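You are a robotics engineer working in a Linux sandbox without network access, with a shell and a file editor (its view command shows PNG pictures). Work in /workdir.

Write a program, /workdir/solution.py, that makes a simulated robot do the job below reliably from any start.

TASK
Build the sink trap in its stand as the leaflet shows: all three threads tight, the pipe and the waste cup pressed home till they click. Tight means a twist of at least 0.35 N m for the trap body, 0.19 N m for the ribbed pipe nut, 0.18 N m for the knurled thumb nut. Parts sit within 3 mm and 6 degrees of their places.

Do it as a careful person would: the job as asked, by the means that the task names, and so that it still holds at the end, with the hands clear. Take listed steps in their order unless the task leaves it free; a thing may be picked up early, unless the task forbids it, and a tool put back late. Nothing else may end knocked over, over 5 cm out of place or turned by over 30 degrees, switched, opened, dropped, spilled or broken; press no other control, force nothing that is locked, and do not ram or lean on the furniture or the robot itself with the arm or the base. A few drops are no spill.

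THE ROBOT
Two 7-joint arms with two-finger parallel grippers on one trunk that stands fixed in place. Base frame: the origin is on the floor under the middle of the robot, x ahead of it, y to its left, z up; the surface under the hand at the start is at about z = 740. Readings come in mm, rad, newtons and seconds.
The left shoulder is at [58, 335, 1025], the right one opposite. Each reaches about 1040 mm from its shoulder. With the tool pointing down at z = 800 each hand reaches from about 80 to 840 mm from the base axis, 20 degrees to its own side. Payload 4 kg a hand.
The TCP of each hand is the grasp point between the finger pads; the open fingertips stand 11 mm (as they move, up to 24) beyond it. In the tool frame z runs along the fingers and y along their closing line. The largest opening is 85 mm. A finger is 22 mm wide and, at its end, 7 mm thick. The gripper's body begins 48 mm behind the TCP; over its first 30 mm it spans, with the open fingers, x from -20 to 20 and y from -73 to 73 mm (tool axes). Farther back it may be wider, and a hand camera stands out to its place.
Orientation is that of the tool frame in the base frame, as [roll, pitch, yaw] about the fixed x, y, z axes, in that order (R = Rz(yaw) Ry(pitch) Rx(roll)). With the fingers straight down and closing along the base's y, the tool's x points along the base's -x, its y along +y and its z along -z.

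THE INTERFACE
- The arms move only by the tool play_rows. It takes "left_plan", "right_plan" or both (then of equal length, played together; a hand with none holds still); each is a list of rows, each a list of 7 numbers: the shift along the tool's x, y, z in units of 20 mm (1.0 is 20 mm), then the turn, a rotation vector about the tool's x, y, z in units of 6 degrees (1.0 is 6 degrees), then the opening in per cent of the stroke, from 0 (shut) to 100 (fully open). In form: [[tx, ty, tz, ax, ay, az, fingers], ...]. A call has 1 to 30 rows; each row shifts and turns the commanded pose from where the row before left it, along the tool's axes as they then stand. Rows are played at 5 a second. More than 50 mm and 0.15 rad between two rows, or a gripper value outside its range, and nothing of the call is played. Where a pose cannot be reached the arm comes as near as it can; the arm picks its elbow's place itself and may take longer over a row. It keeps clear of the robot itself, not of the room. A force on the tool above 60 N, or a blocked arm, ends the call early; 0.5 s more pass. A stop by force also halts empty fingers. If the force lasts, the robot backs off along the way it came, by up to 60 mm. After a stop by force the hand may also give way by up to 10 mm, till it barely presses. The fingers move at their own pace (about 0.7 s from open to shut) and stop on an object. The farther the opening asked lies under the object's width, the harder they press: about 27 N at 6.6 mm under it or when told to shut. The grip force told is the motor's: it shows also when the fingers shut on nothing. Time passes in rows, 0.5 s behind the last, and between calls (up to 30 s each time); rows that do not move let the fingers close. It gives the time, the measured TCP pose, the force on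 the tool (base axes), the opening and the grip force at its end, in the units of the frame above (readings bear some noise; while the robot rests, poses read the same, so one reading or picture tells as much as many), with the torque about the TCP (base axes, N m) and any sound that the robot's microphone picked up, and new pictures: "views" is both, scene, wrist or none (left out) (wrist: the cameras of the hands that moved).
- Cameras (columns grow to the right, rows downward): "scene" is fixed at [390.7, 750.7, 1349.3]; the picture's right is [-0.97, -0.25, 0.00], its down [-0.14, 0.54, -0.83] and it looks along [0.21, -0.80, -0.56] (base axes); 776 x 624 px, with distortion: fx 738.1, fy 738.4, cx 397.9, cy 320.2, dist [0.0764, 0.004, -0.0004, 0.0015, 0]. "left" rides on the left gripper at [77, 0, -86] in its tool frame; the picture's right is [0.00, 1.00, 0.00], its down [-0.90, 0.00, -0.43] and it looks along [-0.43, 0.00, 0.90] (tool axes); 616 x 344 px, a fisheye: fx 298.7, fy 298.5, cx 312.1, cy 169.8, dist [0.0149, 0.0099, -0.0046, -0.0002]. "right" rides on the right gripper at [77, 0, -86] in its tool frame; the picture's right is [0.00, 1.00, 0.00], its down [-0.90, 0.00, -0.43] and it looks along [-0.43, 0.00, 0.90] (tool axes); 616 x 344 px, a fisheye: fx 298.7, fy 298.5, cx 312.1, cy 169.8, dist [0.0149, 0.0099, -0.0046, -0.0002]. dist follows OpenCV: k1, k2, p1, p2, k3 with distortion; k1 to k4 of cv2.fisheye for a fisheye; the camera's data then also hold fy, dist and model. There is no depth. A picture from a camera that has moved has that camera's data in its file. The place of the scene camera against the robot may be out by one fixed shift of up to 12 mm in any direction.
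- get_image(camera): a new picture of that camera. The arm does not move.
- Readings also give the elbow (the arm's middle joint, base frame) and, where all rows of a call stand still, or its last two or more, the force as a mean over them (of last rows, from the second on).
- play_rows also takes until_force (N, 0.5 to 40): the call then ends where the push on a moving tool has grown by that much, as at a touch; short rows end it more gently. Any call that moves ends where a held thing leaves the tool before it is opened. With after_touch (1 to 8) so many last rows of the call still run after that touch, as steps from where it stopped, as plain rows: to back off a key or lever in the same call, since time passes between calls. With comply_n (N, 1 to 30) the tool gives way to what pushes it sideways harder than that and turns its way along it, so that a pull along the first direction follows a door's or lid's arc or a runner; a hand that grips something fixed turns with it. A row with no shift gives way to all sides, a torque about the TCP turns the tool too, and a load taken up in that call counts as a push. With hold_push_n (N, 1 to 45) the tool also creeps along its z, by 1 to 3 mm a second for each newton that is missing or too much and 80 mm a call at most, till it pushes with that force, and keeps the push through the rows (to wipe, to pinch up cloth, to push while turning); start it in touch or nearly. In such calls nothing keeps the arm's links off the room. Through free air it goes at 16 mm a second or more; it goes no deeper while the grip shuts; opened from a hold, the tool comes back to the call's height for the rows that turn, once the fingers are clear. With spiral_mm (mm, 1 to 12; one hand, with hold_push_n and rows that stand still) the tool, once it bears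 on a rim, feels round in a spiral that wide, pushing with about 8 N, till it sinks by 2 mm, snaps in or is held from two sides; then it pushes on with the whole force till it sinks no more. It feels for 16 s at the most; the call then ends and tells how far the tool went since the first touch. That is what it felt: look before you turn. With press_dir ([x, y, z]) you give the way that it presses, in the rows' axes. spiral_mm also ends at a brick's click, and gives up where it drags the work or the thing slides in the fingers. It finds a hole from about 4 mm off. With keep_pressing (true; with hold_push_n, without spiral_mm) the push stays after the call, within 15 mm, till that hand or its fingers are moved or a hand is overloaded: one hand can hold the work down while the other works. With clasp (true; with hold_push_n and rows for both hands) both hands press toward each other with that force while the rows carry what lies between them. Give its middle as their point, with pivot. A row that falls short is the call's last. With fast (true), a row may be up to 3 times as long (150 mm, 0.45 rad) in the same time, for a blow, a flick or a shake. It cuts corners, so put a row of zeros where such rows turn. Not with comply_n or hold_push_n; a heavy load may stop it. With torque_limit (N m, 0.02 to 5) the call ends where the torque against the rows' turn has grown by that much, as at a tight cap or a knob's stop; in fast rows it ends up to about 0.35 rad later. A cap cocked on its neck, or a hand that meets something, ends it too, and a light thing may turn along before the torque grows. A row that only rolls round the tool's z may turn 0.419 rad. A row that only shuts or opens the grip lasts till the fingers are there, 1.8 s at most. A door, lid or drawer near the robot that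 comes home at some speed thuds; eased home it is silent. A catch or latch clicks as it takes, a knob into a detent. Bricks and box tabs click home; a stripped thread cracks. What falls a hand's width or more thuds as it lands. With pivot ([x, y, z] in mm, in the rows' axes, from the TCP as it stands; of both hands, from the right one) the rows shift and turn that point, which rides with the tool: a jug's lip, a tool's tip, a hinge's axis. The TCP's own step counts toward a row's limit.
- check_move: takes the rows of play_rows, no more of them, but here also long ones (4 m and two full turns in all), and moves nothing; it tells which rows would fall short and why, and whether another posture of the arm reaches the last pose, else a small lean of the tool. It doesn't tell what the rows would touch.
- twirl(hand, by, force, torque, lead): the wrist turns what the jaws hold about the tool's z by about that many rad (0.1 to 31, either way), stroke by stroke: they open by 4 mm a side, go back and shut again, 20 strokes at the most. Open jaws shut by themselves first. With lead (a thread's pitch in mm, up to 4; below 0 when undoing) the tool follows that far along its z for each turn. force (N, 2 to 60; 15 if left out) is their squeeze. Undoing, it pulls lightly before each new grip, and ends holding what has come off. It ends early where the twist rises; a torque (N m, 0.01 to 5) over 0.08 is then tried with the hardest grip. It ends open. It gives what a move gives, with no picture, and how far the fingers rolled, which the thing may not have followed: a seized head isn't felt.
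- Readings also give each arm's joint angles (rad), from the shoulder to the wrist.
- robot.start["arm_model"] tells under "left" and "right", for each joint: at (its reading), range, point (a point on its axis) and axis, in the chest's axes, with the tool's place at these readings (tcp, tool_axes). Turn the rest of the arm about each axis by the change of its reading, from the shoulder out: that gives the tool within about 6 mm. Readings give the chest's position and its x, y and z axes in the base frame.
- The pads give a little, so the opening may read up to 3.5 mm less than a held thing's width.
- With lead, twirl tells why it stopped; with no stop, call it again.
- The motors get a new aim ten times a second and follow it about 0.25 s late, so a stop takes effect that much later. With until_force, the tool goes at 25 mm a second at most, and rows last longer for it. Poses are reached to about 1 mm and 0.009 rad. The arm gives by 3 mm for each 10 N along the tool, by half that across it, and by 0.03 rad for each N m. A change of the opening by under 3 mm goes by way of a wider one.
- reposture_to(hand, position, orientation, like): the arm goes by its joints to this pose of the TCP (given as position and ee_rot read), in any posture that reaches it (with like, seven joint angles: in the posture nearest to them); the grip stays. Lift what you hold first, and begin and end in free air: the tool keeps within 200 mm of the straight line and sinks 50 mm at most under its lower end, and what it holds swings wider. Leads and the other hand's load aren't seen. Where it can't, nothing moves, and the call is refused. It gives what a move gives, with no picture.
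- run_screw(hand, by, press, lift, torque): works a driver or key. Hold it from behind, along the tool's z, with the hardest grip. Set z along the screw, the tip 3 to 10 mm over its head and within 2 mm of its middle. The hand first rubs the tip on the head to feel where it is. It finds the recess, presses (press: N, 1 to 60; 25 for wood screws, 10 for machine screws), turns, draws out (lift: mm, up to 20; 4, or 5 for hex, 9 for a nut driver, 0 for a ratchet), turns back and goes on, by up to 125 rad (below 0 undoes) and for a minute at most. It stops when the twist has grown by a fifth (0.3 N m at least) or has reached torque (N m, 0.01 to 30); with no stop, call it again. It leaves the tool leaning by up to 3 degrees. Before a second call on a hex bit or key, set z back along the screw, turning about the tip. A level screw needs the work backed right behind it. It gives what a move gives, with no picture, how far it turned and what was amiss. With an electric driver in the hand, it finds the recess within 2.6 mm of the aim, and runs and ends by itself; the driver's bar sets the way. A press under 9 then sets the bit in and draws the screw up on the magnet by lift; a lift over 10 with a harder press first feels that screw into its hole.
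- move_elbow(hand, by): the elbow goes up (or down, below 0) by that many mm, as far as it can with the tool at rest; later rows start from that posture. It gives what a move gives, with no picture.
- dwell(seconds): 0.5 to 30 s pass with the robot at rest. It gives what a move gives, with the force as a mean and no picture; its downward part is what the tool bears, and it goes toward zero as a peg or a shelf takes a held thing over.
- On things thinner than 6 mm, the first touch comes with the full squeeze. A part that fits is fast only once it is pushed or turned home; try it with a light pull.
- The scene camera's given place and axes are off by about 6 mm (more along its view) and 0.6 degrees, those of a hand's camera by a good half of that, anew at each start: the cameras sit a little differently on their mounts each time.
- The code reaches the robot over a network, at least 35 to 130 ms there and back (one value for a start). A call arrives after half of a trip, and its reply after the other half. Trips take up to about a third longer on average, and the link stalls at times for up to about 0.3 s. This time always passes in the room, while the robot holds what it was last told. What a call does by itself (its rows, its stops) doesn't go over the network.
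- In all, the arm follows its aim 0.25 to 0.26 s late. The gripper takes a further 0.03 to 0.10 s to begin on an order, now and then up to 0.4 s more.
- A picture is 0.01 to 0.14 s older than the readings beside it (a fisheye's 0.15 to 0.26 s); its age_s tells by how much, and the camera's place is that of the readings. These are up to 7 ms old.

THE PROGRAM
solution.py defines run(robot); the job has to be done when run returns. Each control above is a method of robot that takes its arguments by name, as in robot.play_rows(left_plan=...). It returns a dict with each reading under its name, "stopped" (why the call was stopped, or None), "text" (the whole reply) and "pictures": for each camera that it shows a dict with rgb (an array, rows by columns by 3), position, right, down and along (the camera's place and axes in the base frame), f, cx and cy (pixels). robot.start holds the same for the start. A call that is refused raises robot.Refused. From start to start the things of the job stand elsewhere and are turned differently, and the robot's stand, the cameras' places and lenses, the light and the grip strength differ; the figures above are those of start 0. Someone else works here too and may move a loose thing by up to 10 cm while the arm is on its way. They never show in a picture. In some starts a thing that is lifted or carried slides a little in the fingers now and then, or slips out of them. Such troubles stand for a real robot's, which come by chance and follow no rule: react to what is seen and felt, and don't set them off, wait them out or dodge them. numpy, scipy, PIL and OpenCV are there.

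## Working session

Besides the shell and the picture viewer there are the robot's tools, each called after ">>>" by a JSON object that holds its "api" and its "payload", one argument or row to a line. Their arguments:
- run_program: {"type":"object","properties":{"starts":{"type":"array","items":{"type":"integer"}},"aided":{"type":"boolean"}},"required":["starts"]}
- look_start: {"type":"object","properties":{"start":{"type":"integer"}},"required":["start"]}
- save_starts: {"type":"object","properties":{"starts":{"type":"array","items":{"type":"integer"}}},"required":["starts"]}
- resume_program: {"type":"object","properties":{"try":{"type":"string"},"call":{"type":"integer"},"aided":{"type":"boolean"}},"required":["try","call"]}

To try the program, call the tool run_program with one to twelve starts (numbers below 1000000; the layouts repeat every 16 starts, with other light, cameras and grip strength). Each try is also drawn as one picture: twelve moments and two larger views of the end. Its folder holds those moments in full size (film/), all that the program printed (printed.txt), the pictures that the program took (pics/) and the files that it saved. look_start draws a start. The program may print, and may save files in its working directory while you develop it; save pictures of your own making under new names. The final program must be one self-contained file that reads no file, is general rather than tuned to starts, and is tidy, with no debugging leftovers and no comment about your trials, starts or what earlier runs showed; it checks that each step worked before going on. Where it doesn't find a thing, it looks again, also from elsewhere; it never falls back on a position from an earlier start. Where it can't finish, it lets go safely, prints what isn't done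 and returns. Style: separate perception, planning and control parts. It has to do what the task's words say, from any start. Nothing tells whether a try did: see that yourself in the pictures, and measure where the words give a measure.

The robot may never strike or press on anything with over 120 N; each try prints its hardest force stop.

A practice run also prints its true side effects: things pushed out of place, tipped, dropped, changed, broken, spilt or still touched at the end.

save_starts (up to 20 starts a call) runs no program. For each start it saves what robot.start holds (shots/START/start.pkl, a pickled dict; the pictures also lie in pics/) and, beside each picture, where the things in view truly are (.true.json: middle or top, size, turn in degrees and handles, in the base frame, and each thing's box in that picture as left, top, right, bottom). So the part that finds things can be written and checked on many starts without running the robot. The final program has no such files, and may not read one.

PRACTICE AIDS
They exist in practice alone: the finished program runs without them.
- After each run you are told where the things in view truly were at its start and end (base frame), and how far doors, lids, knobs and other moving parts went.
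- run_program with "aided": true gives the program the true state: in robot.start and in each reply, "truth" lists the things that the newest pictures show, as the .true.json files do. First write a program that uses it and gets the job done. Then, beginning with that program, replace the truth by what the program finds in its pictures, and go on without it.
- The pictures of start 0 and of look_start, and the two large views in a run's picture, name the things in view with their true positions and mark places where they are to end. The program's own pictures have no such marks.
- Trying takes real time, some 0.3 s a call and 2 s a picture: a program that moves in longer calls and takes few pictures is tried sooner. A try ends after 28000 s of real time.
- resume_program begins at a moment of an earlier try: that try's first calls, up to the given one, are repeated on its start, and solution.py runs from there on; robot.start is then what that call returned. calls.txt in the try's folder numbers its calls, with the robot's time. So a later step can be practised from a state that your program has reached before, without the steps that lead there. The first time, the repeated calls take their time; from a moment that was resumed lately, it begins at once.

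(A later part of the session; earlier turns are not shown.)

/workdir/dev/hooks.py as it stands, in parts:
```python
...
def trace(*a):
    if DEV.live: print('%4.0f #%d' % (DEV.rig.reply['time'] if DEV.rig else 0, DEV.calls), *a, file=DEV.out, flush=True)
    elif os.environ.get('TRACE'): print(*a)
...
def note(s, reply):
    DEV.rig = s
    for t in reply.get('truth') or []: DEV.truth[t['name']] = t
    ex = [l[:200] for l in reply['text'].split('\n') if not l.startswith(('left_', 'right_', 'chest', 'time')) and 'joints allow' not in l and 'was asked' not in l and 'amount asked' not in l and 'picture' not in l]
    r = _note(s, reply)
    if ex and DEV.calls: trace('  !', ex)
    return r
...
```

```bash
cd /workdir; ls -ld --time-style=full-iso runs/033_start*/trace.txt | cut -c25-; sed -i "s/and 'picture' not in l\]/and l != 'taken']/" dev/hooks.py; cat > dev/tr.sh <<'EOF'
# tr.sh run from to [pattern]
awk -v a=${2:-0} -v b=${3:-99999} '($1+0>=a && $1+0<=b) || $1 !~ /^[0-9]+$/' /workdir/runs/$1/trace.txt | grep -v "'taken'" | grep -vE "> (put on|lined up|tamped|released) (stand|bowl L|trap body L.*z8[12].-88|inlet pipe L.*z8[56].-9[34]|waste cup L.*z92.-9[67])" | grep -E "${4:-.}" | sed -E 's/([0-9]\.[0-9])[0-9]{3,}/\1/g; s/  +/ /g; s/\[ /[/g; s/ \]/]/g' | cut -c1-${W:-190}
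EOF
sh dev/tr.sh 033_start7 311 1100 | grep -vE "> tower|shut"
```

```text
 42094 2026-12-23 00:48:45.408461725 +0000 runs/033_start0/trace.txt
 22608 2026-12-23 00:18:46.991963204 +0000 runs/033_start11/trace.txt
  7796 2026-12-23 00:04:12.469249685 +0000 runs/033_start3/trace.txt
 36229 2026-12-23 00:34:43.143920265 +0000 runs/033_start7/trace.txt
 317 #165 stroke 214/214 False dz -1.2 [3.3 -1. 2.6] [-0. 0. 0.] 38.7 [] T(424 -120 z815-883 t0 y-6)
 321 #169 upright trap body [-0.1 -0.4 -0.1] yaw 0.5 edges 0.65/239
 334 #175 stroke 48/90 True dz -0.1 [0.6 1.1 0.8] [-0. -0.1 -0.3] 56.8 [] T(424 -121 z814-883 t0 y-54)
 345 #181 == turn the outlet along the stand
 346 #183 upright trap body [-0.1 0.1 -0.1] yaw -0.3 edges 0.69/284
 346 #183 upright stand [0.7 0.2 -0.1] yaw 0.1 edges 0.58/164
 346 #183 outlet off by 35.8 T(424 -121 z814-882 t0 y-54) T(425 -120 z740-784 t0 y-90)
 367 #196 upright trap body [0.5 -0.3 -0.] yaw -0.1 edges 0.65/283
 367 #196 upright stand [0.3 0.4 -0.1] yaw -0.2 edges 0.58/172
 367 #196 outlet off by -0.2 T(425 -121 z814-882 t0 y-91) T(425 -120 z740-784 t0 y-90)
 367 #196 == put on the inlet pipe
 367 #196 grasp inlet pipe ('left', P([503.1 259.4 820.4] y165 l[-0. 0.]), 0, 47)
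 375 #201 again inlet pipe L([504.2 259.1 747.] t0.2 y0) a1100 s0.23 e0.73
 375 #201 > close inlet pipe L([504. 259.2 747.] t0.1 y-0) err [-1. 0.2 -0.] T(505 259 z747-825 t0 y-21)
 385 #208 gripped inlet pipe 31.0 33.9 [-0.4 0.5 -0.2] [-0.1 -0.2 -0.2]
 386 #209 > lifted inlet pipe L([504.6 259.3 783.] t0.4 y-0) err [-0.4 0.1 0.] T(505 259 z783-861 t0 y-21)
 389 #211 in hand inlet pipe [0.4 0.2 -0.1] [-0.2 0.2 -0.] edges 0.56
 389 #211 upright trap body [0.4 0.2 -0.1] yaw 0.1 edges 0.72/239
 392 #213 > lined up inlet pipe L([424.2 -120.9 889.5] t0.3 y-30) err [-1. 0.3 0.5] T(425 -121 z889-968 t1 y-51)
 396 #214 ! ['heard: snap']
 396 #214 first touch [0.4 0.2 0.2] [-0.6 -0.2 0.8] ['heard: snap']
 398 #215 inserted inlet pipe gap 0.2 [0. 0.5 1.] ['heard: snap']
 401 #219 upright inlet pipe [-0.4 -0.4 0.] yaw 0.0 edges 0.71/144
 401 #219 seated inlet pipe [0.1 -0.2 0.4] tilt 0.2 edges 0.73/144
 401 #219 == put on the pipe seal
 401 #219 grasp pipe seal ('right', P([744.1 -190.1 778.8] y-180 l[-2. 1.]), 0, np.float64(54.8))
 410 #224 again pipe seal L([743.6 -190. 754.4] t1.8 y-0) a836 s0.92 e0.76
 410 #224 > close pipe seal L([743.5 -189.9 754.] t0.0 y-0) err [-1.5 0.1 0.] T(745 -190 z754-760 t0 y-90)
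 423 #232 gripped pipe seal 18.2 30.7 [0.4 -0.2 0.4] [0.7 0. 3.1]
 424 #233 > lifted pipe seal L([741.9 -190.1 786.] t0.1 y-0) err [-2.1 -0.1 0.] T(744 -190 z786-792 t0 y-90)
 428 #235 in hand pipe seal score 1.08 slide -0.8 end 20.4
 428 #235 upright inlet pipe [-0.1 0.4 0.1] yaw -0.0 edges 0.68/129
 431 #238 > lined up pipe seal L([422.9 -120.5 943.5] t0.2 y30) err [-1.1 -0.5 0.5] T(424 -120 z943-950 t1 y-60)
 435 #242 > released pipe seal None err T(424 -120 z923-943 t18 y-60)
 440 #246 tamp pipe seal 51.8 [0. -0.2 1.] 32.7
 440 #247 > tamped pipe seal L([423.4 -120.4 882.] t0.0 y0) err [-0.6 -0.4 -48.] T(424 -120 z923-943 t17 y-59)
 440 #247 > put on pipe seal L([423.4 -120.4 882.] t0.0 y0) err [-0.6 -0.4 -48.] T(424 -120 z923-943 t17 y-59)
 442 #249 upright inlet pipe [-0.2 0.1 -0.1] yaw -0.0 edges 0.60/142
 442 #249 seated pipe seal [-1.3 -1. 0.1] tilt 0.7 edges 0.36/53
 442 #249 == put on the pipe nut
 442 #249 grasp pipe nut ('right', P([574.3 -177.9 773.7] y-165 l[-1. 0.]), 0, 65)
 447 #253 again pipe nut L([575.1 -177.9 747.5] t0.1 y-0) a2244 s0.74 e0.78
 447 #253 > close pipe nut L([574.8 -177.9 747.] t0.0 y-0) err [-1.2 0.1 0.7] T(576 -178 z747-766 t0 y-101)
 454 #256 gripped pipe nut 48.9 33.7 [0. -0.5 -0.] [-0.4 0.6 -0.3]
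 454 #257 > lifted pipe nut L([574.8 -178.3 783.] t0.2 y0) err [-1.2 -0.3 -0.4] T(576 -178 z783-802 t0 y-101)
 457 #259 in hand pipe nut [-0.1 -0.4 0.4] [0.1 -1. -0.] edges 0.59
 457 #259 upright inlet pipe [-0.1 0.2 0.] yaw 0.0 edges 0.71/122
 463 #264 > lined up pipe nut L([422.9 -120.4 943.2] t0.1 y15) err [-1.1 -0.5 -0.1] T(424 -120 z943-963 t1 y-86)
 466 #265 first touch [0.8 -0.3 51.1] [-0.3 0.6 0.6] []
 466 #265 inserted pipe nut gap 43.9 [-0.3 0.6 0.6] []
 468 #268 in hand pipe nut [-0.2 -0.1 -0.] [-0. 0. -0.] edges 0.59
 468 #268 upright inlet pipe [-0.1 -0.2 0.] yaw 0.0 edges 0.69/123
 469 #269 > lined up pipe nut L([423. -120.3 943.9] t0.2 y15) err [-1.1 -0.4 -0.5] T(424 -120 z944-964 t1 y-86)
 473 #270 first touch [-0.2 -0.5 50.] [1.7 -0.2 1.1] []
 473 #270 inserted pipe nut gap 42.8 [1.7 -0.2 1.1] []
 475 #273 in hand pipe nut [-0.5 0.1 -0.1] [-0.1 -0.1 0.] edges 0.60
 475 #273 upright inlet pipe [0. -0. 0.] yaw 0.0 edges 0.70/124
 479 #277 > lined up pipe nut L([424.5 -120.2 943.9] t0.3 y15) err [-1.6 -0.2 -0.4] T(426 -120 z944-964 t1 y-86)
 482 #278 first touch [0.7 -0.2 50.1] [-0.4 -0.5 0.9] []
 482 #278 inserted pipe nut gap 42.9 [-0.4 -0.5 0.9] []
 485 #281 in hand pipe nut [0.6 -0.1 -0.] [-0. -0.1 -0.] edges 0.59
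 485 #281 upright inlet pipe [0.3 0.2 -0.] yaw -0.0 edges 0.72/125
 488 #284 > lined up pipe nut L([421.5 -119.9 943.5] t0.3 y15) err [-1.5 0.1 0.1] T(423 -120 z943-964 t1 y-86)
 496 #286 first touch [1.4 0.1 7.8] [-0.6 1.1 0.1] []
 496 #286 inserted pipe nut gap 0.6 [-0.6 1.1 0.1] []
 498 #288 > put on pipe nut L([423.3 -120. 880.2] t0.0 y15) err [-1.7 -1. -0.1] T(425 -119 z881-900 t0 y-86)
 500 #290 upright pipe nut [0.9 0.9 0.] yaw 0.0 edges 0.48/77
 500 #290 seated pipe nut [0. 0. 1.3] tilt 0.5 edges 0.53/79
 500 #290 == tighten the pipe nut
 509 #293 holder [0.4 1.3 0.1 2.3 1. -1.8 0.3] [441. 190.5 1142.]
 517 #299 holding 58.7 [0.9 0.1 -0.6]
 520 #301 upright pipe nut [-0.9 -0.6 0.] yaw 0.0 edges 0.47/69
 540 #307 stroke 261/261 False dz -1.7 [1.5 -1.7 2.8] [-0. -0.1 0.] 48.9 [] T(424 -119 z879-898 t0 y12)
 557 #314 stroke 245/245 False dz -1.6 [2.8 -0.1 2.7] [-0. -0. 0.1] 48.8 [] T(424 -119 z877-897 t0 y127)
 559 #315 stroke 30/30 False dz -0.2 [1.4 -0.4 2.4] [0.1 -0.1 0.] 48.8 [] T(424 -119 z877-896 t0 y97)
 573 #319 stroke 242/242 False dz -1.3 [2.8 -1. 3.1] [0. -0. 0.] 48.8 [] T(424 -120 z876-895 t0 y-145)
 574 #320 stroke 33/33 False dz -0.3 [2.1 -0.5 1.6] [0.1 -0. 0.] 48.8 [] T(424 -119 z875-895 t0 y-178)
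 588 #324 stroke 211/210 False dz -0.8 [3.1 -0.7 0.4] [0. -0.1 0.] 48.6 [] T(424 -120 z874-893 t0 y-29)
 602 #330 stroke 60/90 True dz -0.4 [0.8 1. 0.8] [0.1 -0.1 -0.2] 48.1 [] T(424 -121 z874-893 t0 y-87)
 613 #336 == put on the waste cup
 613 #336 grasp waste cup ('right', P([782.6 -82.3 793.8] y-150 l[11. 7.]), 13, 73)
 619 #340 again waste cup L([785.2 -81. 746.6] t0.8 y0) a4201 s0.68 e0.69
 619 #340 > close waste cup L([784.8 -81. 746.9] t0.1 y0) err [-1.2 -0. 0.1] T(786 -81 z747-795 t0 y-24)
 627 #345 gripped waste cup 56.0 34.1 [-0.1 -0.1 0.7] [0.5 -0.5 2.2]
 628 #346 > lifted waste cup L([778.5 -83.3 779.2] t0.1 y0) err [-0.4 -0.4 0.4] T(779 -83 z779-827 t0 y-24)
 632 #347 elbow right [216.6 -457.8 1395.5] [-134.3 137.2 49.9]
 634 #349 in hand waste cup [-0.7 -0.4 0.4] [-0.2 -0.1 0.] edges 0.66
 634 #349 upright inlet pipe [-0.4 -0.5 0.] yaw 0.0 edges 0.84/104
 637 #352 > lined up waste cup L([423.1 -120.3 942.8] t0.1 y0) err [-2. -0.3 -0.9] T(425 -120 z944-992 t0 y-24)
 641 #353 ! ['heard: snap']
 641 #353 first touch [0.3 0.2 -0.2] [0. -0.5 -1.6] ['heard: snap']
 643 #354 inserted waste cup gap -0.2 [-0.2 0. -0.2] ['heard: snap']
 646 #358 upright waste cup [0.1 0.9 -0.1] yaw -0.0 edges 0.68/244
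 646 #358 seated waste cup [0.1 0.2 -0.4] tilt 0.4 edges 0.70/246
 646 #358 == put on the sink gasket
 646 #358 grasp sink gasket ('right', P([648.7 -309.9 776.3] y-180 l[-0. -0.]), 0, np.float64(73.4))
 652 #362 again sink gasket L([648.3 -310.1 753.7] t0.4 y-0) a1932 s0.98 e0.73
 652 #362 > close sink gasket L([648.4 -310.1 753.9] t0.0 y-0) err [-1.6 -0.1 0.2] T(650 -310 z754-758 t0 y-90)
 662 #367 gripped sink gasket 26.7 33.2 [-0.1 0.5 0.1] [-1. 0.5 3.2]
 662 #368 > lifted sink gasket L([647.1 -309.4 788.8] t0.4 y0) err [-1.9 -0.4 0.1] T(649 -309 z788-795 t2 y-90)
 666 #370 in hand sink gasket score 0.72 slide -2.2 end 30.1
 666 #370 upright waste cup [0.3 -0.3 -0.1] yaw -0.0 edges 0.70/215
 671 #375 > lined up sink gasket L([423.3 -119.6 975.6] t0.3 y30) err [-2.8 -1.6 -1.2] T(426 -118 z974-984 t5 y-61)
 679 #382 > released sink gasket None err T(423 -114 z959-970 t6 y-61)
 690 #389 > tamped sink gasket L([423.3 -119.7 960.] t0.0 y0) err [-5.7 -5.7 -1.8] T(429 -114 z958-971 t6 y-52)
 705 #396 > tamped sink gasket L([423.3 -119.7 960.] t0.0 y0) err [-3.7 -4.7 -1.8] T(427 -115 z958-971 t6 y-52)
 705 #396 > put on sink gasket L([423.3 -119.7 960.] t0.0 y0) err [-3.7 -4.7 -1.8] T(427 -115 z958-971 t6 y-52)
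 707 #397 elbow right [284.1 -425.9 1367.7] [-118.3 143.4 60.4]
 709 #399 upright waste cup [-0.1 -0.7 -0.] yaw -0.0 edges 0.55/163
 709 #399 seated sink gasket [1.9 5.4 3.] tilt 3.2 edges 0.77/148
 709 #399 == put on the waste flange
 709 #399 grasp waste flange ('right', P([764.9 -369.2 776.8] y-150 l[-0. 1.]), 0, 75)
 715 #403 again waste flange L([765.2 -368.7 747.3] t1.0 y0) a5056 s0.86 e0.78
 715 #403 > close waste flange L([765. -369. 747.] t0.0 y0) err [-1. 0. 0.5] T(766 -369 z747-762 t0 y118)
 722 #407 gripped waste flange 58.8 33.4 [0.2 -0.6 1.1] [0.1 -0.4 0.]
 723 #408 > lifted waste flange L([764.5 -368.6 780.] t0.1 y-0) err [-0.5 -0.6 -0.5] T(765 -368 z780-796 t1 y118)
 727 #410 in hand waste flange [-1. -0.3 0.4] [-0.1 -0.2 0.] edges 0.68
 727 #410 upright waste cup [-0. 0.3 0.] yaw -0.0 edges 0.57/131
 732 #415 > lined up waste flange L([423.5 -119.9 975.9] t0.1 y0) err [-1.5 -0.9 -0.6] T(425 -119 z976-992 t1 y118)
 734 #416 first touch [0.1 -0.2 12.5] [-0.5 0.3 0.6] []
 734 #416 inserted waste flange gap 12.5 [-0.5 0.3 0.6] []
 737 #419 in hand waste flange [-0.1 -0. -0.] [-0. -0.1 0.] edges 0.68
 737 #419 upright waste cup [0.2 0.4 -0.] yaw 0.0 edges 0.58/155
 740 #422 > lined up waste flange L([423.1 -119.8 975.3] t0.3 y-0) err [-1.9 -0.7 -1.2] T(425 -119 z976-992 t1 y118)
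 742 #423 first touch [0.1 0.4 11.] [-0.3 -0.4 -0.4] []
 742 #423 inserted waste flange gap 11.0 [-0.3 -0.4 -0.4] []
 745 #426 in hand waste flange [-0.7 -0. -0.5] [-0. -3.6 -0.] edges 0.67
 745 #426 upright waste cup [-0.1 -0.1 0.] yaw 0.0 edges 0.66/134
 750 #431 > lined up waste flange L([424.6 -119.9 975.7] t0.2 y0) err [-1.4 0.1 -0.8] T(426 -120 z976-992 t1 y118)
 754 #432 first touch [0.6 0.7 2.5] [0.1 -0.6 0.2] []
 754 #432 inserted waste flange gap 2.5 [0.1 -0.6 0.2] []
 756 #434 > put on waste flange L([423.3 -119.8 953.] t0.0 y0) err [-1.7 0.2 -1.5] T(425 -120 z952-973 t4 y119)
 757 #436 upright waste flange [0.8 -0.1 0.2] yaw 0.0 edges 0.62/134
 757 #436 seated waste flange [-0.2 -0.1 1.5] tilt 1.1 edges 0.77/136
 757 #436 == put on the thumb nut
 757 #436 grasp thumb nut None
 760 #438 grasp thumb nut ('right', P([832. -283.6 770.8] y-180 l[27. 0.]), 100, 44.5)
 766 #442 again thumb nut L([814.5 -283.2 749.7] t75.5 y5) a1061 s0.75 e0.78
 766 #442 > close thumb nut L([814.5 -283.2 749.7] t75.5 y5) err [-2.5 -0.3 0.5] T(832 -283 z731-775 t78 y83)
 772 #445 gripped thumb nut 27.5 34.1 [-0.4 -0.1 0.7] [0.3 0. 0.2]
 773 #446 > lifted thumb nut L([813.8 -281.8 782.1] t75.9 y5) err [-2.2 0.1 0.9] T(831 -282 z764-807 t78 y83)
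 773 #446 set down thumb nut P([670. -362.2 778.1] y-270 l[-0. -22.])
 777 #447 ! ['stopped in row 18 (right hand): the held thing left the tool; the commanded pose is now the measured one']
 777 #447 PRINT While trying to put on the thumb nut: the thumb nut left the fingers.
 787 #453 == put on the thumb nut
 808 #466 found thumb nut L([719.7 -317. 756.2] t76.7 y-31) a2191 s0.47 e0.65
 808 #466 > located thumb nut L([719.7 -317. 756.2] t76.7 y-31) err [-1.3 -0.4 -0.3] T(731 -328 z738-782 t78 y28)
 808 #466 grasp thumb nut None
 808 #466 grasp thumb nut ('right', P([732.7 -336.2 778.] y-227 l[9. 4.]), 80, 44.5)
 814 #470 again thumb nut L([719.7 -316.4 755.7] t75.4 y-3) a306 s0.16 e0.58
 814 #470 > close thumb nut L([719.7 -316.4 755.7] t75.4 y-3) err [-2. -0.2 -0.4] T(731 -328 z738-782 t78 y28)
 820 #473 gripped thumb nut 28.4 34.0 [-0. -0.1 0.3] [-0.2 -0.5 -0.1]
 820 #474 > lifted thumb nut L([719.6 -315.4 790.2] t75.2 y-3) err [-1.1 0.8 -0.9] T(730 -328 z773-816 t78 y28)
 820 #474 set down thumb nut P([670. -368.4 778.7] y-270 l[0. -2.])
 823 #476 in hand thumb nut [1.1 0.1 -0.3] [0. 1.2 0.] edges 0.51
 823 #476 set down thumb nut P([670.1 -367.7 777.9] y-270 l[-0. -1.])
 827 #478 touched [-0.4 -0.6 0.7]
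 829 #480 > set down thumb nut L([669.7 -345.4 756.8] t78.0 y-61) err [0.7 -0.6 0.1] T(669 -360 z738-782 t78 y-11)
 829 #480 grasp thumb nut None
 833 #483 grasp thumb nut ('right', P([669.7 -376.6 776.7] y-90 l[0. 26.]), 52, 44.5)
 839 #487 again thumb nut L([667.8 -345.3 756.3] t76.9 y-40) a856 s0.51 e0.61
 839 #487 > close thumb nut L([667.8 -345.3 756.3] t76.9 y-40) err [-1.8 -0.4 -0.2] T(669 -360 z738-782 t78 y-11)
 847 #493 gripped thumb nut 28.0 33.6 [-0.3 -0.1 0.6] [0.2 0.4 -0.2]
 848 #494 > lifted thumb nut L([666.8 -345.5 790.8] t77.0 y-40) err [-0.8 -0.6 0.3] T(667 -360 z773-816 t78 y-11)
 848 #495 set down thumb nut P([650.1 -346.4 781.9] y-90 l[0. -52.])
 852 #497 in hand thumb nut [0.8 -0.3 0.3] [-0. 0.7 0.] edges 0.64
 852 #498 set down thumb nut P([650.4 -346.2 782.5] y-90 l[-0. -53.])
 856 #500 touched [-0.4 0. -0.2]
 858 #502 > set down thumb nut L([649.6 -360. 747.] t0.1 y-73) err [-1.4 0. 0.5] T(651 -360 z747-778 t0 y-28)
 858 #502 grasp thumb nut ('right', P([649.6 -360. 788.] y-90 l[-0. -0.]), 0, 44.5)
 862 #506 again thumb nut L([649.5 -360.9 746.6] t2.3 y-73) a1453 s0.78 e0.88
 862 #506 > close thumb nut L([649.5 -360.9 746.6] t2.3 y-73) err [-1.5 -0.3 0.1] T(651 -360 z747-778 t0 y-28)
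 869 #510 gripped thumb nut 27.7 33.6 [0.3 0.4 0.8] [0. 0.9 0.7]
 870 #511 > lifted thumb nut L([649.6 -361.1 782.4] t2.6 y-73) err [-0.4 -0.4 -0.1] T(650 -360 z782-814 t1 y-27)
 874 #513 in hand thumb nut [-0.4 -0.1 0.8] [-0. 2. 0.] edges 0.65
 874 #513 upright waste flange [0.1 -0.1 0.1] yaw 0.0 edges 0.70/143
 876 #515 > lined up thumb nut L([424.1 -120.3 975.3] t0.2 y-134) err [-0.9 -0.4 -1.2] T(425 -120 z976-1008 t1 y-88)
 876 #515 > lined up waste flange L([424.2 -120.1 953.] t0.0 y0) err [-0.8 -0.1 -1.5] T(425 -120 z952-973 t4 y119)
 878 #516 ! ['heard: pop']
 878 #516 first touch [-0.6 0.7 4.7] [-0.3 -0.3 0.9] ['heard: pop']
 878 #516 inserted thumb nut gap -1.3 [-0.3 -0.3 0.9] ['heard: pop']
 880 #518 > put on thumb nut L([424.2 -120.1 962.] t0.0 y-134) err [-0.8 0.9 0.5] T(425 -121 z962-993 t0 y-88)
 880 #518 > put on waste flange L([424.2 -120.1 953.] t0.0 y0) err [-1.8 0.9 -1.5] T(426 -121 z952-973 t4 y119)
 882 #520 upright thumb nut [0.2 -0.4 -0.] yaw -0.0 edges 0.87/38
 882 #520 seated thumb nut [-0.2 -0.2 -0.5] tilt 0.5 edges 0.90/38
 882 #520 == tighten the thumb nut
 890 #523 holder [0.4 1. 0.2 2.4 1.1 -1.8 0.1] [381.6 201.9 1263.8]
 898 #528 holding 56.4 [-0.1 0.5 -0.7]
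 900 #530 upright thumb nut [-0.5 -0.6 -0.] yaw -0.0 edges 0.87/38
 910 #535 ! ['heard: snap']
 918 #536 stroke 275/275 False dz -1.1 [1.1 0.2 3.2] [-0.1 0. 0.] 27.8 ['heard: pop', 'heard: snap'] T(424 -121 z961-992 t0 y-3)
 933 #541 stroke 247/247 False dz -0.7 [0.8 -1. 2.8] [-0. -0.1 0.] 27.4 ['heard: pop', 'heard: snap'] T(425 -121 z960-991 t0 y110)
 950 #549 stroke 246/246 False dz -0.7 [2.4 -2.6 2.8] [0. 0. 0.] 28.1 ['heard: pop', 'heard: snap'] T(424 -121 z960-991 t0 y-136)
 965 #554 stroke 246/246 False dz -0.8 [0.9 0.5 3.1] [0. -0.2 0.] 28.1 ['heard: pop', 'heard: snap'] T(425 -121 z959-990 t0 y-23)
 980 #560 stroke 247/246 False dz -0.6 [2.4 -1. 2.6] [0.1 -0.2 -0.] 27.6 ['heard: pop', 'heard: snap'] T(424 -121 z958-989 t0 y91)
 992 #568 stroke 23/246 True dz 0.0 [-0.3 0.1 1.6] [-0. -0. -0.1] 28.1 ['heard: pop', 'heard: snap'] T(424 -121 z958-989 t0 y67)
1000 #573 stroke 47/90 True dz -0.2 [0.7 0.9 0.6] [0.1 -0. 0.] 27.4 ['heard: pop', 'heard: snap'] T(424 -121 z958-989 t0 y21)
1011 #579 == turn the outlet along the stand
1019 #582 upright trap body [-0.2 0.6 0.] yaw -3.0 edges 0.65/99
1019 #582 upright stand [0.1 0. -0.] yaw 0.2 edges 0.62/139
1019 #582 outlet off by -3.3 T(426 -121 z814-882 t0 y-94) T(425 -120 z740-784 t0 y-90)
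1037 #592 upright trap body [0.6 0.8 0.] yaw -0.3 edges 0.64/102
1037 #592 upright stand [-0.5 -0.8 -0.] yaw 0.0 edges 0.60/139
1037 #592 outlet off by -0.5 T(425 -120 z814-882 t0 y-91) T(425 -120 z740-784 t0 y-90)
1037 #592 == press the snaps home
1040 #594 upright thumb nut [-0.2 -0.1 0.] yaw -0.0 edges 0.74/38
1047 #596 pressed 1.7 [-0.6 -0.2 1.] ['heard: pop', 'heard: snap']
1051 #598 PRINT The trap is built.
```

```bash
cd /workdir; W=170 sh dev/tr.sh 033_start0 80 1500 | grep -vE "> tower|shut|> lifted|> close|stroke 2../2.. False|stroke 3./3. False|seated|elbow|> located" | head -190
```

```text
 86 #33 mount [0.2 0.9 0.1 -0.3 0.1 -0.3] [-0.3 0.7 1.6 -0.3 0. -0.5] [706. 120.3 754.] [0.7 0.8 0.7 0.8 0.8 0.7]
 86 #33 mount [1.6 -0.1 -3.6 -0.1 0.1 -0.2] [1.5 -0.3 -1.8 -0.1 0.2 -0.2] [651.1 -309.3 754.] [0.8 0.7 0.7 0.7 0.7 0.8]
 86 #33 == set up the stand
 86 #33 site [560. 0. 747.] 95.0 []
 92 #34 grasp stand ('right', P([582.3 -94.5 799.1] y-150 l[0. -0.]), 0, 42)
 97 #38 again stand L([566.5 -64.7 746.4] t0.6 y147) a13264 s0.35 e0.62
 105 #42 gripped stand 15.6 26.9 [-0.5 0.9 0.3] [-2.4 1.9 1.7]
 106 #43 set down stand P([544.2 -30.3 797.8] y-207 l[0. 0.])
 109 #45 in hand stand [-0. -0.4 1.3] [0.4 -0.2 1.5] edges 0.57
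 109 #45 set down stand P([544.8 -30.6 799.3] y-206 l[0. -0.])
 113 #47 touched [0.5 -1. -1.4]
 116 #49 > set down stand L([560.6 -0.8 747.3] t0.2 y90) err [0.6 1.1 0.3] T(560 -2 z747-791 t0 y-90)
 116 #49 == put on the bowl
 116 #49 grasp bowl ('left', P([773.6 215.7 805.8] y165 l[3. -1.]), 3, 75)
 124 #54 again bowl L([774.2 216.4 747.] t0.3 y-0) a2744 s0.31 e0.65
 133 #59 gripped bowl 58.9 26.6 [-0.6 0.7 0.1] [-1.3 -0.4 -0.4]
 137 #62 in hand bowl [-0.4 -0.4 0.1] [-0.1 -0. -0.] edges 0.51
 137 #62 upright stand [0.4 -0.8 -0.4] yaw -0.1 edges 0.50/313
 148 #68 first touch [0.7 -0.6 -0.2] [-0.1 -0.2 1.1] []
 148 #68 inserted bowl gap -0.2 [-0.1 -0.2 1.1] []
 151 #72 upright bowl [0.8 -0.1 0.] yaw -0.0 edges 0.74/254
 151 #72 == put on the bowl seal
 151 #72 grasp bowl seal ('left', P([706. 120.4 776.1] y165 l[-0. -0.]), 0, np.float64(73.8))
 156 #76 again bowl seal L([706. 120.3 754.1] t0.3 y0) a1004 s0.80 e0.80
 170 #84 gripped bowl seal 26.5 26.3 [-0.5 -1. -0.3] [-1. 0.7 1.2]
 173 #87 in hand bowl seal score 0.02 slide 11.8 end 39.9
 173 #87 upright bowl [-0.2 -0. 0.] yaw 0.0 edges 0.79/235
 179 #92 > lined up bowl seal L([561.6 -2.2 835.9] t0.1 y-15) err [1.6 -1.2 -0.1] T(560 -1 z836-841 t0 y-106)
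 187 #99 > released bowl seal None err T(559 -4 z815-838 t15 y-106)
 195 #105 tamp bowl seal 0.5 [-1.5 -0.1 4.4] 50.6
 196 #106 > tamped bowl seal L([561.5 -1.7 817.] t0.0 y0) err [2.5 2.3 -8.] T(559 -4 z815-838 t15 y-106)
 205 #111 tamp bowl seal 8.5 [0.1 0. 0.6] 50.2
 206 #112 > tamped bowl seal L([561.5 -1.7 817.] t0.0 y0) err [1.5 1.3 -6.] T(560 -3 z815-835 t13 y-106)
 206 #112 > put on bowl seal L([561.5 -1.7 817.] t0.0 y0) err [1.5 1.3 -6.] T(560 -3 z815-835 t13 y-106)
 208 #114 upright bowl [-0.4 -0. 0.] yaw -0.0 edges 0.60/240
 208 #114 == put on the trap body
 208 #114 grasp trap body ('left', P([691.1 355.7 828.8] y135 l[0. -0.]), 0, 55)
 213 #118 again trap body L([691.2 356.4 746.4] t0.7 y-34) a5346 s0.56 e0.75
 220 #121 gripped trap body 38.2 26.6 [0.3 -0.4 0.2] [-0.6 0.2 -1.]
 225 #124 in hand trap body [-0. -0.2 -0.7] [-0.2 -0.7 -0.4] edges 0.59
 225 #124 upright bowl [-0.1 -0. 0.] yaw -0.0 edges 0.59/215
 231 #129 > lined up trap body L([560.5 -2.4 835.6] t0.1 y-19) err [1.4 0.2 -0.4] T(559 -3 z835-904 t1 y-19)
 233 #130 first touch [0.1 -0.8 6.6] [-0.2 0.2 -0.2] []
 233 #130 inserted trap body gap 0.6 [-0.2 0.2 -0.2] []
 235 #132 > put on trap body L([561. -1.7 827.] t0.0 y-19) err [0.9 0.9 0.] T(560 -3 z827-895 t0 y-19)
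 236 #134 upright trap body [0. -0.5 -0.1] yaw -0.1 edges 0.63/268
 236 #134 == tighten the trap body
 248 #137 holder [-0.2 1.2 -0.2 1.7 -1.4 1.3 2.9] [444. 421.2 1165.8]
 259 #145 holding 57.7 [0.5 -0.8 0.4]
 262 #147 upright trap body [1.1 0.7 -0.1] yaw 2.7 edges 0.69/250
 338 #177 upright trap body [0.1 0.1 -0.1] yaw 0.4 edges 0.69/245
 354 #182 stroke 59/90 True dz -0.7 [0.8 0.4 0.8] [0. -0. -0.5] 55.9 [] T(560 -1 z821-890 t0 y-23)
 366 #188 == turn the outlet along the stand
 367 #190 upright trap body [-0.9 0.8 -0.1] yaw 10.5 edges 0.70/277
 367 #190 upright stand [0.1 -1.3 -0.1] yaw -0.1 edges 0.67/177
 367 #190 outlet off by 66.4 T(560 -1 z821-889 t0 y-24) T(560 -2 z747-791 t0 y-90)
 388 #201 upright trap body [-0.3 0.3 -0.1] yaw 0.3 edges 0.69/283
 388 #201 upright stand [0.2 -1.6 -0.1] yaw -0.2 edges 0.66/188
 388 #201 outlet off by 0.8 T(560 -0 z821-889 t0 y-90) T(560 -2 z747-791 t0 y-90)
 388 #201 == put on the inlet pipe
 388 #201 grasp inlet pipe None
 392 #204 grasp inlet pipe ('left', P([469.7 99.7 767.3] y180 l[-38. -0.]), 52, 47)
 398 #207 ! ['left hand out of reach, approached as far as the arm can: row 3 (row 3: joint 6 at its end (1 is at the shoulder); short by 4.0 mm and 0.017 rad)']
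 398 #207 travel fell short [('left', P([566.2 179.9 859.8] y180 l[-38. -0.]), P([497.5 99.7 802.8] y180 l[-38. -0.]))]
 400 #209 again inlet pipe L([480.1 100.2 756.7] t90.3 y102) a772 s0.30 e0.49
 409 #213 found inlet pipe L([401.7 99.7 755.8] t90.1 y-166) a4489 s0.83 e0.55
 409 #215 grasp inlet pipe ('left', P([470.5 99.8 766.9] y180 l[-38. -0.]), 52, 47)
 417 #218 ! ['left hand out of reach, approached as far as the arm can: row 3 (row 3: joint 6 at its end (1 is at the shoulder); short by 8.0 mm and 0.017 rad)']
 417 #218 travel fell short [('left', P([565.9 174.3 860.7] y180 l[-37. -0.]), P([498.3 99.8 802.3] y180 l[-38. -0.]))]
 418 #220 again inlet pipe L([479.5 100.1 756.4] t90.5 y115) a901 s0.35 e0.48
 428 #224 found inlet pipe L([401.5 99.8 756.3] t90.5 y166) a4522 s0.82 e0.55
 428 #226 grasp inlet pipe ('left', P([470.3 99.8 767.] y180 l[-38. -0.]), 52, 47)
 435 #230 again inlet pipe L([480.4 100.2 756.5] t90.1 y97) a855 s0.33 e0.51
 444 #234 found inlet pipe L([401.5 99.7 756.4] t90.8 y142) a4488 s0.82 e0.53
 444 #236 grasp inlet pipe ('left', P([470.5 99.7 766.7] y180 l[-39. -0.]), 52, 47)
 451 #240 again inlet pipe L([480.8 100.4 756.8] t90.4 y108) a862 s0.34 e0.50
 460 #244 found inlet pipe L([401.7 99.7 756.1] t89.9 y-75) a4486 s0.81 e0.55
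 460 #246 grasp inlet pipe ('left', P([470.4 99.7 767.5] y180 l[-38. -0.]), 52, 47)
 469 #250 again inlet pipe L([479.8 100.2 756.7] t90.4 y104) a923 s0.36 e0.51
 478 #254 found inlet pipe L([401.3 99.7 756.1] t90.6 y147) a4489 s0.82 e0.54
 478 #254 PRINT While trying to put on the inlet pipe: the inlet pipe does not stay where it is seen.
 488 #260 == put on the inlet pipe
 488 #260 grasp inlet pipe None
 488 #262 grasp inlet pipe ('left', P([471.8 99.7 768.6] y180 l[-39. -0.]), 52, 47)
 494 #265 ! ['left hand out of reach, approached as far as the arm can: row 3 (row 3: joint 6 at its end (1 is at the shoulder); short by 8.0 mm and 0.017 rad)']
 494 #265 travel fell short [('left', P([564.2 177. 860.8] y180 l[-38. -0.]), P([499.9 99.7 803.7] y180 l[-39. -0.]))]
 496 #267 again inlet pipe L([480.1 100.2 756.7] t90.4 y113) a960 s0.37 e0.50
 506 #271 found inlet pipe L([401.4 99.6 756.2] t90.8 y144) a4501 s0.82 e0.54
 506 #273 grasp inlet pipe ('left', P([471.9 99.6 768.4] y180 l[-39. -0.]), 52, 47)
 514 #277 again inlet pipe L([479.7 100.3 756.8] t90.5 y133) a957 s0.37 e0.51
 523 #281 found inlet pipe L([401.6 99.8 756.] t90.4 y-177) a4468 s0.82 e0.55
 523 #283 grasp inlet pipe ('left', P([470.4 99.8 766.7] y180 l[-38. -0.]), 52, 47)
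 531 #287 again inlet pipe L([480.3 100.1 756.5] t90.4 y105) a910 s0.35 e0.51
 540 #291 found inlet pipe L([401.4 99.8 755.9] t90.5 y153) a4516 s0.82 e0.54
 540 #293 grasp inlet pipe ('left', P([471.9 99.8 768.5] y180 l[-39. -0.]), 52, 47)
 548 #296 ! ['left hand out of reach, approached as far as the arm can: row 3 (row 3: joint 6 at its end (1 is at the shoulder); short by 8.0 mm and 0.017 rad)']
 548 #296 travel fell short [('left', P([563.4 178.1 860.5] y180 l[-38. -0.]), P([499.9 99.8 803.7] y180 l[-39. -0.]))]
 550 #298 again inlet pipe L([479.5 100.3 756.7] t90.5 y114) a890 s0.35 e0.50
 559 #302 found inlet pipe L([401.5 99.6 756.3] t90.8 y145) a4496 s0.82 e0.54
 559 #304 grasp inlet pipe ('left', P([472. 99.6 768.6] y180 l[-39. -0.]), 52, 47)
 566 #307 ! ['left hand out of reach, approached as far as the arm can: row 3 (row 3: joint 6 at its end (1 is at the shoulder); short by 5.0 mm and 0.017 rad)']
 566 #307 travel fell short [('left', P([562.8 180.3 861.3] y180 l[-38. -0.]), P([500.2 99.6 803.6] y180 l[-39. -0.]))]
 568 #309 again inlet pipe L([479.7 100.3 757.] t90.6 y121) a861 s0.34 e0.51
 577 #313 found inlet pipe L([401.6 99.7 756.1] t90.4 y171) a4497 s0.82 e0.56
 577 #313 PRINT While trying to put on the inlet pipe: the inlet pipe does not stay where it is seen.
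 588 #319 == put on the inlet pipe
 588 #319 grasp inlet pipe None
 588 #321 grasp inlet pipe ('left', P([470.4 99.8 766.9] y180 l[-38. -0.]), 52, 47)
 594 #325 again inlet pipe L([480.7 100.2 757.1] t90.5 y108) a907 s0.35 e0.50
 604 #329 found inlet pipe L([401.5 99.6 756.3] t90.5 y147) a4471 s0.82 e0.54
 604 #331 grasp inlet pipe ('left', P([470.4 99.6 766.9] y180 l[-39. -0.]), 52, 47)
 612 #335 again inlet pipe L([480.3 100.2 756.6] t90.3 y112) a927 s0.36 e0.49
 621 #339 found inlet pipe L([401.5 99.7 756.1] t90.4 y161) a4506 s0.83 e0.54
 621 #341 grasp inlet pipe ('left', P([470.4 99.7 766.9] y180 l[-38. -0.]), 52, 47)
 630 #345 again inlet pipe L([479.8 100.1 756.4] t90.2 y120) a949 s0.37 e0.50
 639 #349 found inlet pipe L([401.6 99.8 756.2] t90.3 y179) a4476 s0.81 e0.55
 639 #351 grasp inlet pipe ('left', P([470.4 99.8 767.1] y180 l[-38. -0.]), 52, 47)
 646 #354 ! ['left hand out of reach, approached as far as the arm can: row 3 (row 3: joint 6 at its end (1 is at the shoulder); short by 4.0 mm and 0.0 rad)']
 646 #354 travel fell short [('left', P([563.1 178.4 859.2] y180 l[-38. 0.]), P([498.3 99.8 802.4] y180 l[-38. -0.]))]
 648 #356 again inlet pipe L([480.2 100.1 756.8] t90.4 y114) a865 s0.34 e0.50
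 657 #360 found inlet pipe L([401.7 99.7 755.9] t89.9 y-82) a4524 s0.82 e0.56
 657 #362 grasp inlet pipe ('left', P([470.4 99.7 767.3] y180 l[-38. -0.]), 52, 47)
 664 #365 ! ['left hand out of reach, approached as far as the arm can: row 3 (row 3: joint 6 at its end (1 is at the shoulder); short by 4.0 mm and 0.017 rad)']
 664 #365 travel fell short [('left', P([567.1 178.3 860.5] y180 l[-37. -0.]), P([498.1 99.7 802.8] y180 l[-38. -0.]))]
 666 #367 again inlet pipe L([480.2 100.3 756.8] t90.4 y103) a872 s0.34 e0.52
 676 #371 found inlet pipe L([401.6 99.8 756.1] t90.6 y161) a4520 s0.82 e0.54
 676 #371 PRINT While trying to put on the inlet pipe: the inlet pipe does not stay where it is seen.
 686 #377 == put on the inlet pipe
 686 #377 grasp inlet pipe None
 686 #379 grasp inlet pipe ('left', P([472.1 99.8 768.6] y180 l[-39. -0.]), 52, 47)
 691 #382 ! ['left hand out of reach, approached as far as the arm can: row 3 (row 3: joint 6 at its end (1 is at the shoulder); short by 7.0 mm and 0.017 rad)']
 691 #382 travel fell short [('left', P([564. 177.6 859.2] y180 l[-38. -0.]), P([500.1 99.8 803.8] y180 l[-39. -0.]))]
 693 #384 again inlet pipe L([480.5 100.1 757.2] t90.5 y109) a872 s0.34 e0.51
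 702 #388 found inlet pipe L([401.6 99.7 756.1] t90.4 y-167) a4503 s0.82 e0.55
 702 #390 grasp inlet pipe ('left', P([470.4 99.7 766.9] y180 l[-38. -0.]), 52, 47)
 710 #394 again inlet pipe L([480.6 100.3 756.9] t90.5 y108) a876 s0.34 e0.51
 719 #398 found inlet pipe L([401.4 99.8 756.3] t91.0 y140) a4518 s0.82 e0.53
 719 #400 grasp inlet pipe ('left', P([472. 99.8 768.2] y180 l[-39. -0.]), 52, 47)
 726 #403 ! ['left hand out of reach, approached as far as the arm can: row 3 (row 3: joint 6 at its end (1 is at the shoulder); short by 25.0 mm and 0.017 rad)']
 726 #403 travel fell short [('left', P([559.5 160.4 858.] y180 l[-38. -0.]), P([500.3 99.8 803.2] y180 l[-39. -0.]))]
 728 #405 again inlet pipe L([480.3 100.4 756.7] t90.3 y175) a945 s0.37 e0.52
 728 #409 grasp inlet pipe ('right', P([409.1 100.2 765.1] y-180 l[52. 0.]), 38, 47)
 740 #414 again inlet pipe L([479. 99.5 755.5] t90.9 y111) a4781 s0.78 e0.54
 752 #424 gripped inlet pipe 32.1 26.8 [-0.8 -0.1 0.2] [0.2 -0.3 0.3]
 753 #426 set down inlet pipe P([379.3 134.6 814.] y-210 l[-33. 19.])
 761 #429 in hand inlet pipe [-1.2 -0.5 0.7] [0.2 -1.9 -0.1] edges 0.47
 761 #430 set down inlet pipe P([378.3 134.9 814.1] y-210 l[-31. 18.])
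 766 #432 touched [-1. -1.3 -0.1]
 768 #434 > set down inlet pipe L([368.8 138.3 740.1] t0.3 y-28) err [-1.1 0.5 0.1] T(370 138 z740-818 t0 y-84)
 768 #434 grasp inlet pipe ('left', P([369. 138.7 811.8] y150 l[-0. -0.]), 0, 47)
 776 #439 again inlet pipe L([371. 138.2 739.6] t0.3 y-28) a-172 s-0.04 e0.71
 784 #443 found inlet pipe L([371.6 138.5 740.1] t0.4 y-0) a867 s0.17 e0.72
 784 #443 grasp inlet pipe ('left', P([371.1 138.4 811.8] y195 l[0. 0.]), 0, 47)
 788 #447 again inlet pipe L([371.6 138.5 740.5] t0.2 y0) a239 s0.05 e0.69
 796 #451 found inlet pipe L([371.3 138.4 740.3] t0.1 y0) a1258 s0.25 e0.71
 796 #451 grasp inlet pipe ('left', P([371.2 138.5 812.] y240 l[0. -0.]), 0, 47)
 800 #455 again inlet pipe L([371. 138.7 740.5] t0.2 y0) a1257 s0.26 e0.67
 808 #459 gripped inlet pipe 30.4 26.9 [0.5 -0. -0.3] [0.1 -0.4 -0.2]
 813 #462 in hand inlet pipe [1.5 -0.6 -3.7] [0. -0.6 0.] edges 0.54
 813 #462 upright trap body [-0.1 -0.3 -0.] yaw 0.1 edges 0.71/235
 819 #467 > lined up inlet pipe L([560.8 0.3 895.4] t0.2 y-90) err [2.7 -0.5 3.4] T(558 1 z892-970 t1 y-174)
 823 #468 ! ['heard: snap']
 823 #468 first touch [1.2 -0.2 3.6] [0.8 -0.1 0.4] ['heard: snap']
 826 #469 inserted inlet pipe gap 3.5 [-0.6 -0.4 1.5] ['heard: snap']
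 829 #473 upright inlet pipe [-0.3 -0.4 0.] yaw -0.0 edges 0.71/142
 829 #473 == put on the pipe seal
 829 #473 grasp pipe seal ('right', P([745.9 -189.9 779.6] y-165 l[-0. 1.]), 0, np.float64(54.8))
 838 #478 again pipe seal L([746.5 -189.3 754.8] t1.2 y-0) a801 s0.87 e0.83
 851 #485 gripped pipe seal 18.1 26.8 [-0.3 -0.3 0.6] [-0.7 0. -0.2]
 857 #488 in hand pipe seal score 0.46 slide -0.2 end 20.4
 857 #488 upright inlet pipe [0.3 0.3 0.1] yaw -0.0 edges 0.70/137
 860 #490 > lined up pipe seal L([560.7 -0.5 950.6] t0.2 y30) err [0.7 0.5 -0.4] T(560 -1 z950-957 t0 y-60)
 867 #496 > released pipe seal None err T(560 -1 z889-895 t0 y-65)
 879 #502 tamp pipe seal -0.0 [-0.3 0.3 1.] 32.8
 880 #503 > tamped pipe seal L([561. -0.7 889.] t0.0 y0) err [1. 0.3 0.] T(560 -1 z889-895 t0 y-65)
 880 #503 > put on pipe seal L([561. -0.7 889.] t0.0 y0) err [1. 0.3 0.] T(560 -1 z889-895 t0 y-65)
 881 #505 upright inlet pipe [0.2 0.3 0.1] yaw 0.0 edges 0.68/141
 881 #505 == put on the pipe nut
 881 #505 grasp pipe nut ('right', P([735.1 -336.1 774.9] y-180 l[-1. -0.]), 0, 65)
 888 #509 again pipe nut L([735.6 -336.5 747.3] t0.5 y-0) a2066 s0.67 e0.82
 897 #514 gripped pipe nut 48.3 26.3 [0.2 -0.5 0.3] [-0.5 -0.2 -0.6]
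 901 #517 in hand pipe nut [-0.5 0. 0.3] [-0. -0.8 -0.] edges 0.53
 901 #517 upright inlet pipe [-0.3 -0.2 0.1] yaw 0.0 edges 0.71/145
 906 #521 > lined up pipe nut L([561.1 -0.8 949.9] t0.5 y30) err [1.1 0.3 -0.4] T(560 -1 z950-970 t1 y-52)
 913 #522 first touch [0.1 0.5 13.1] [-1. -0.5 0.7] []
 913 #522 inserted pipe nut gap 5.9 [-1. -0.5 0.7] []
 915 #524 > put on pipe nut L([561. -0.7 887.2] t0.0 y30) err [1. 0.3 -0.1] T(560 -1 z888-907 t0 y-52)
 917 #526 upright pipe nut [0.3 -0.1 0.] yaw -0.0 edges 0.59/77
 917 #526 == tighten the pipe nut
 930 #530 holder [-0.2 1.2 -0.2 1.7 -1.4 1.3 2.9] [442.8 430.8 1161.2]
```

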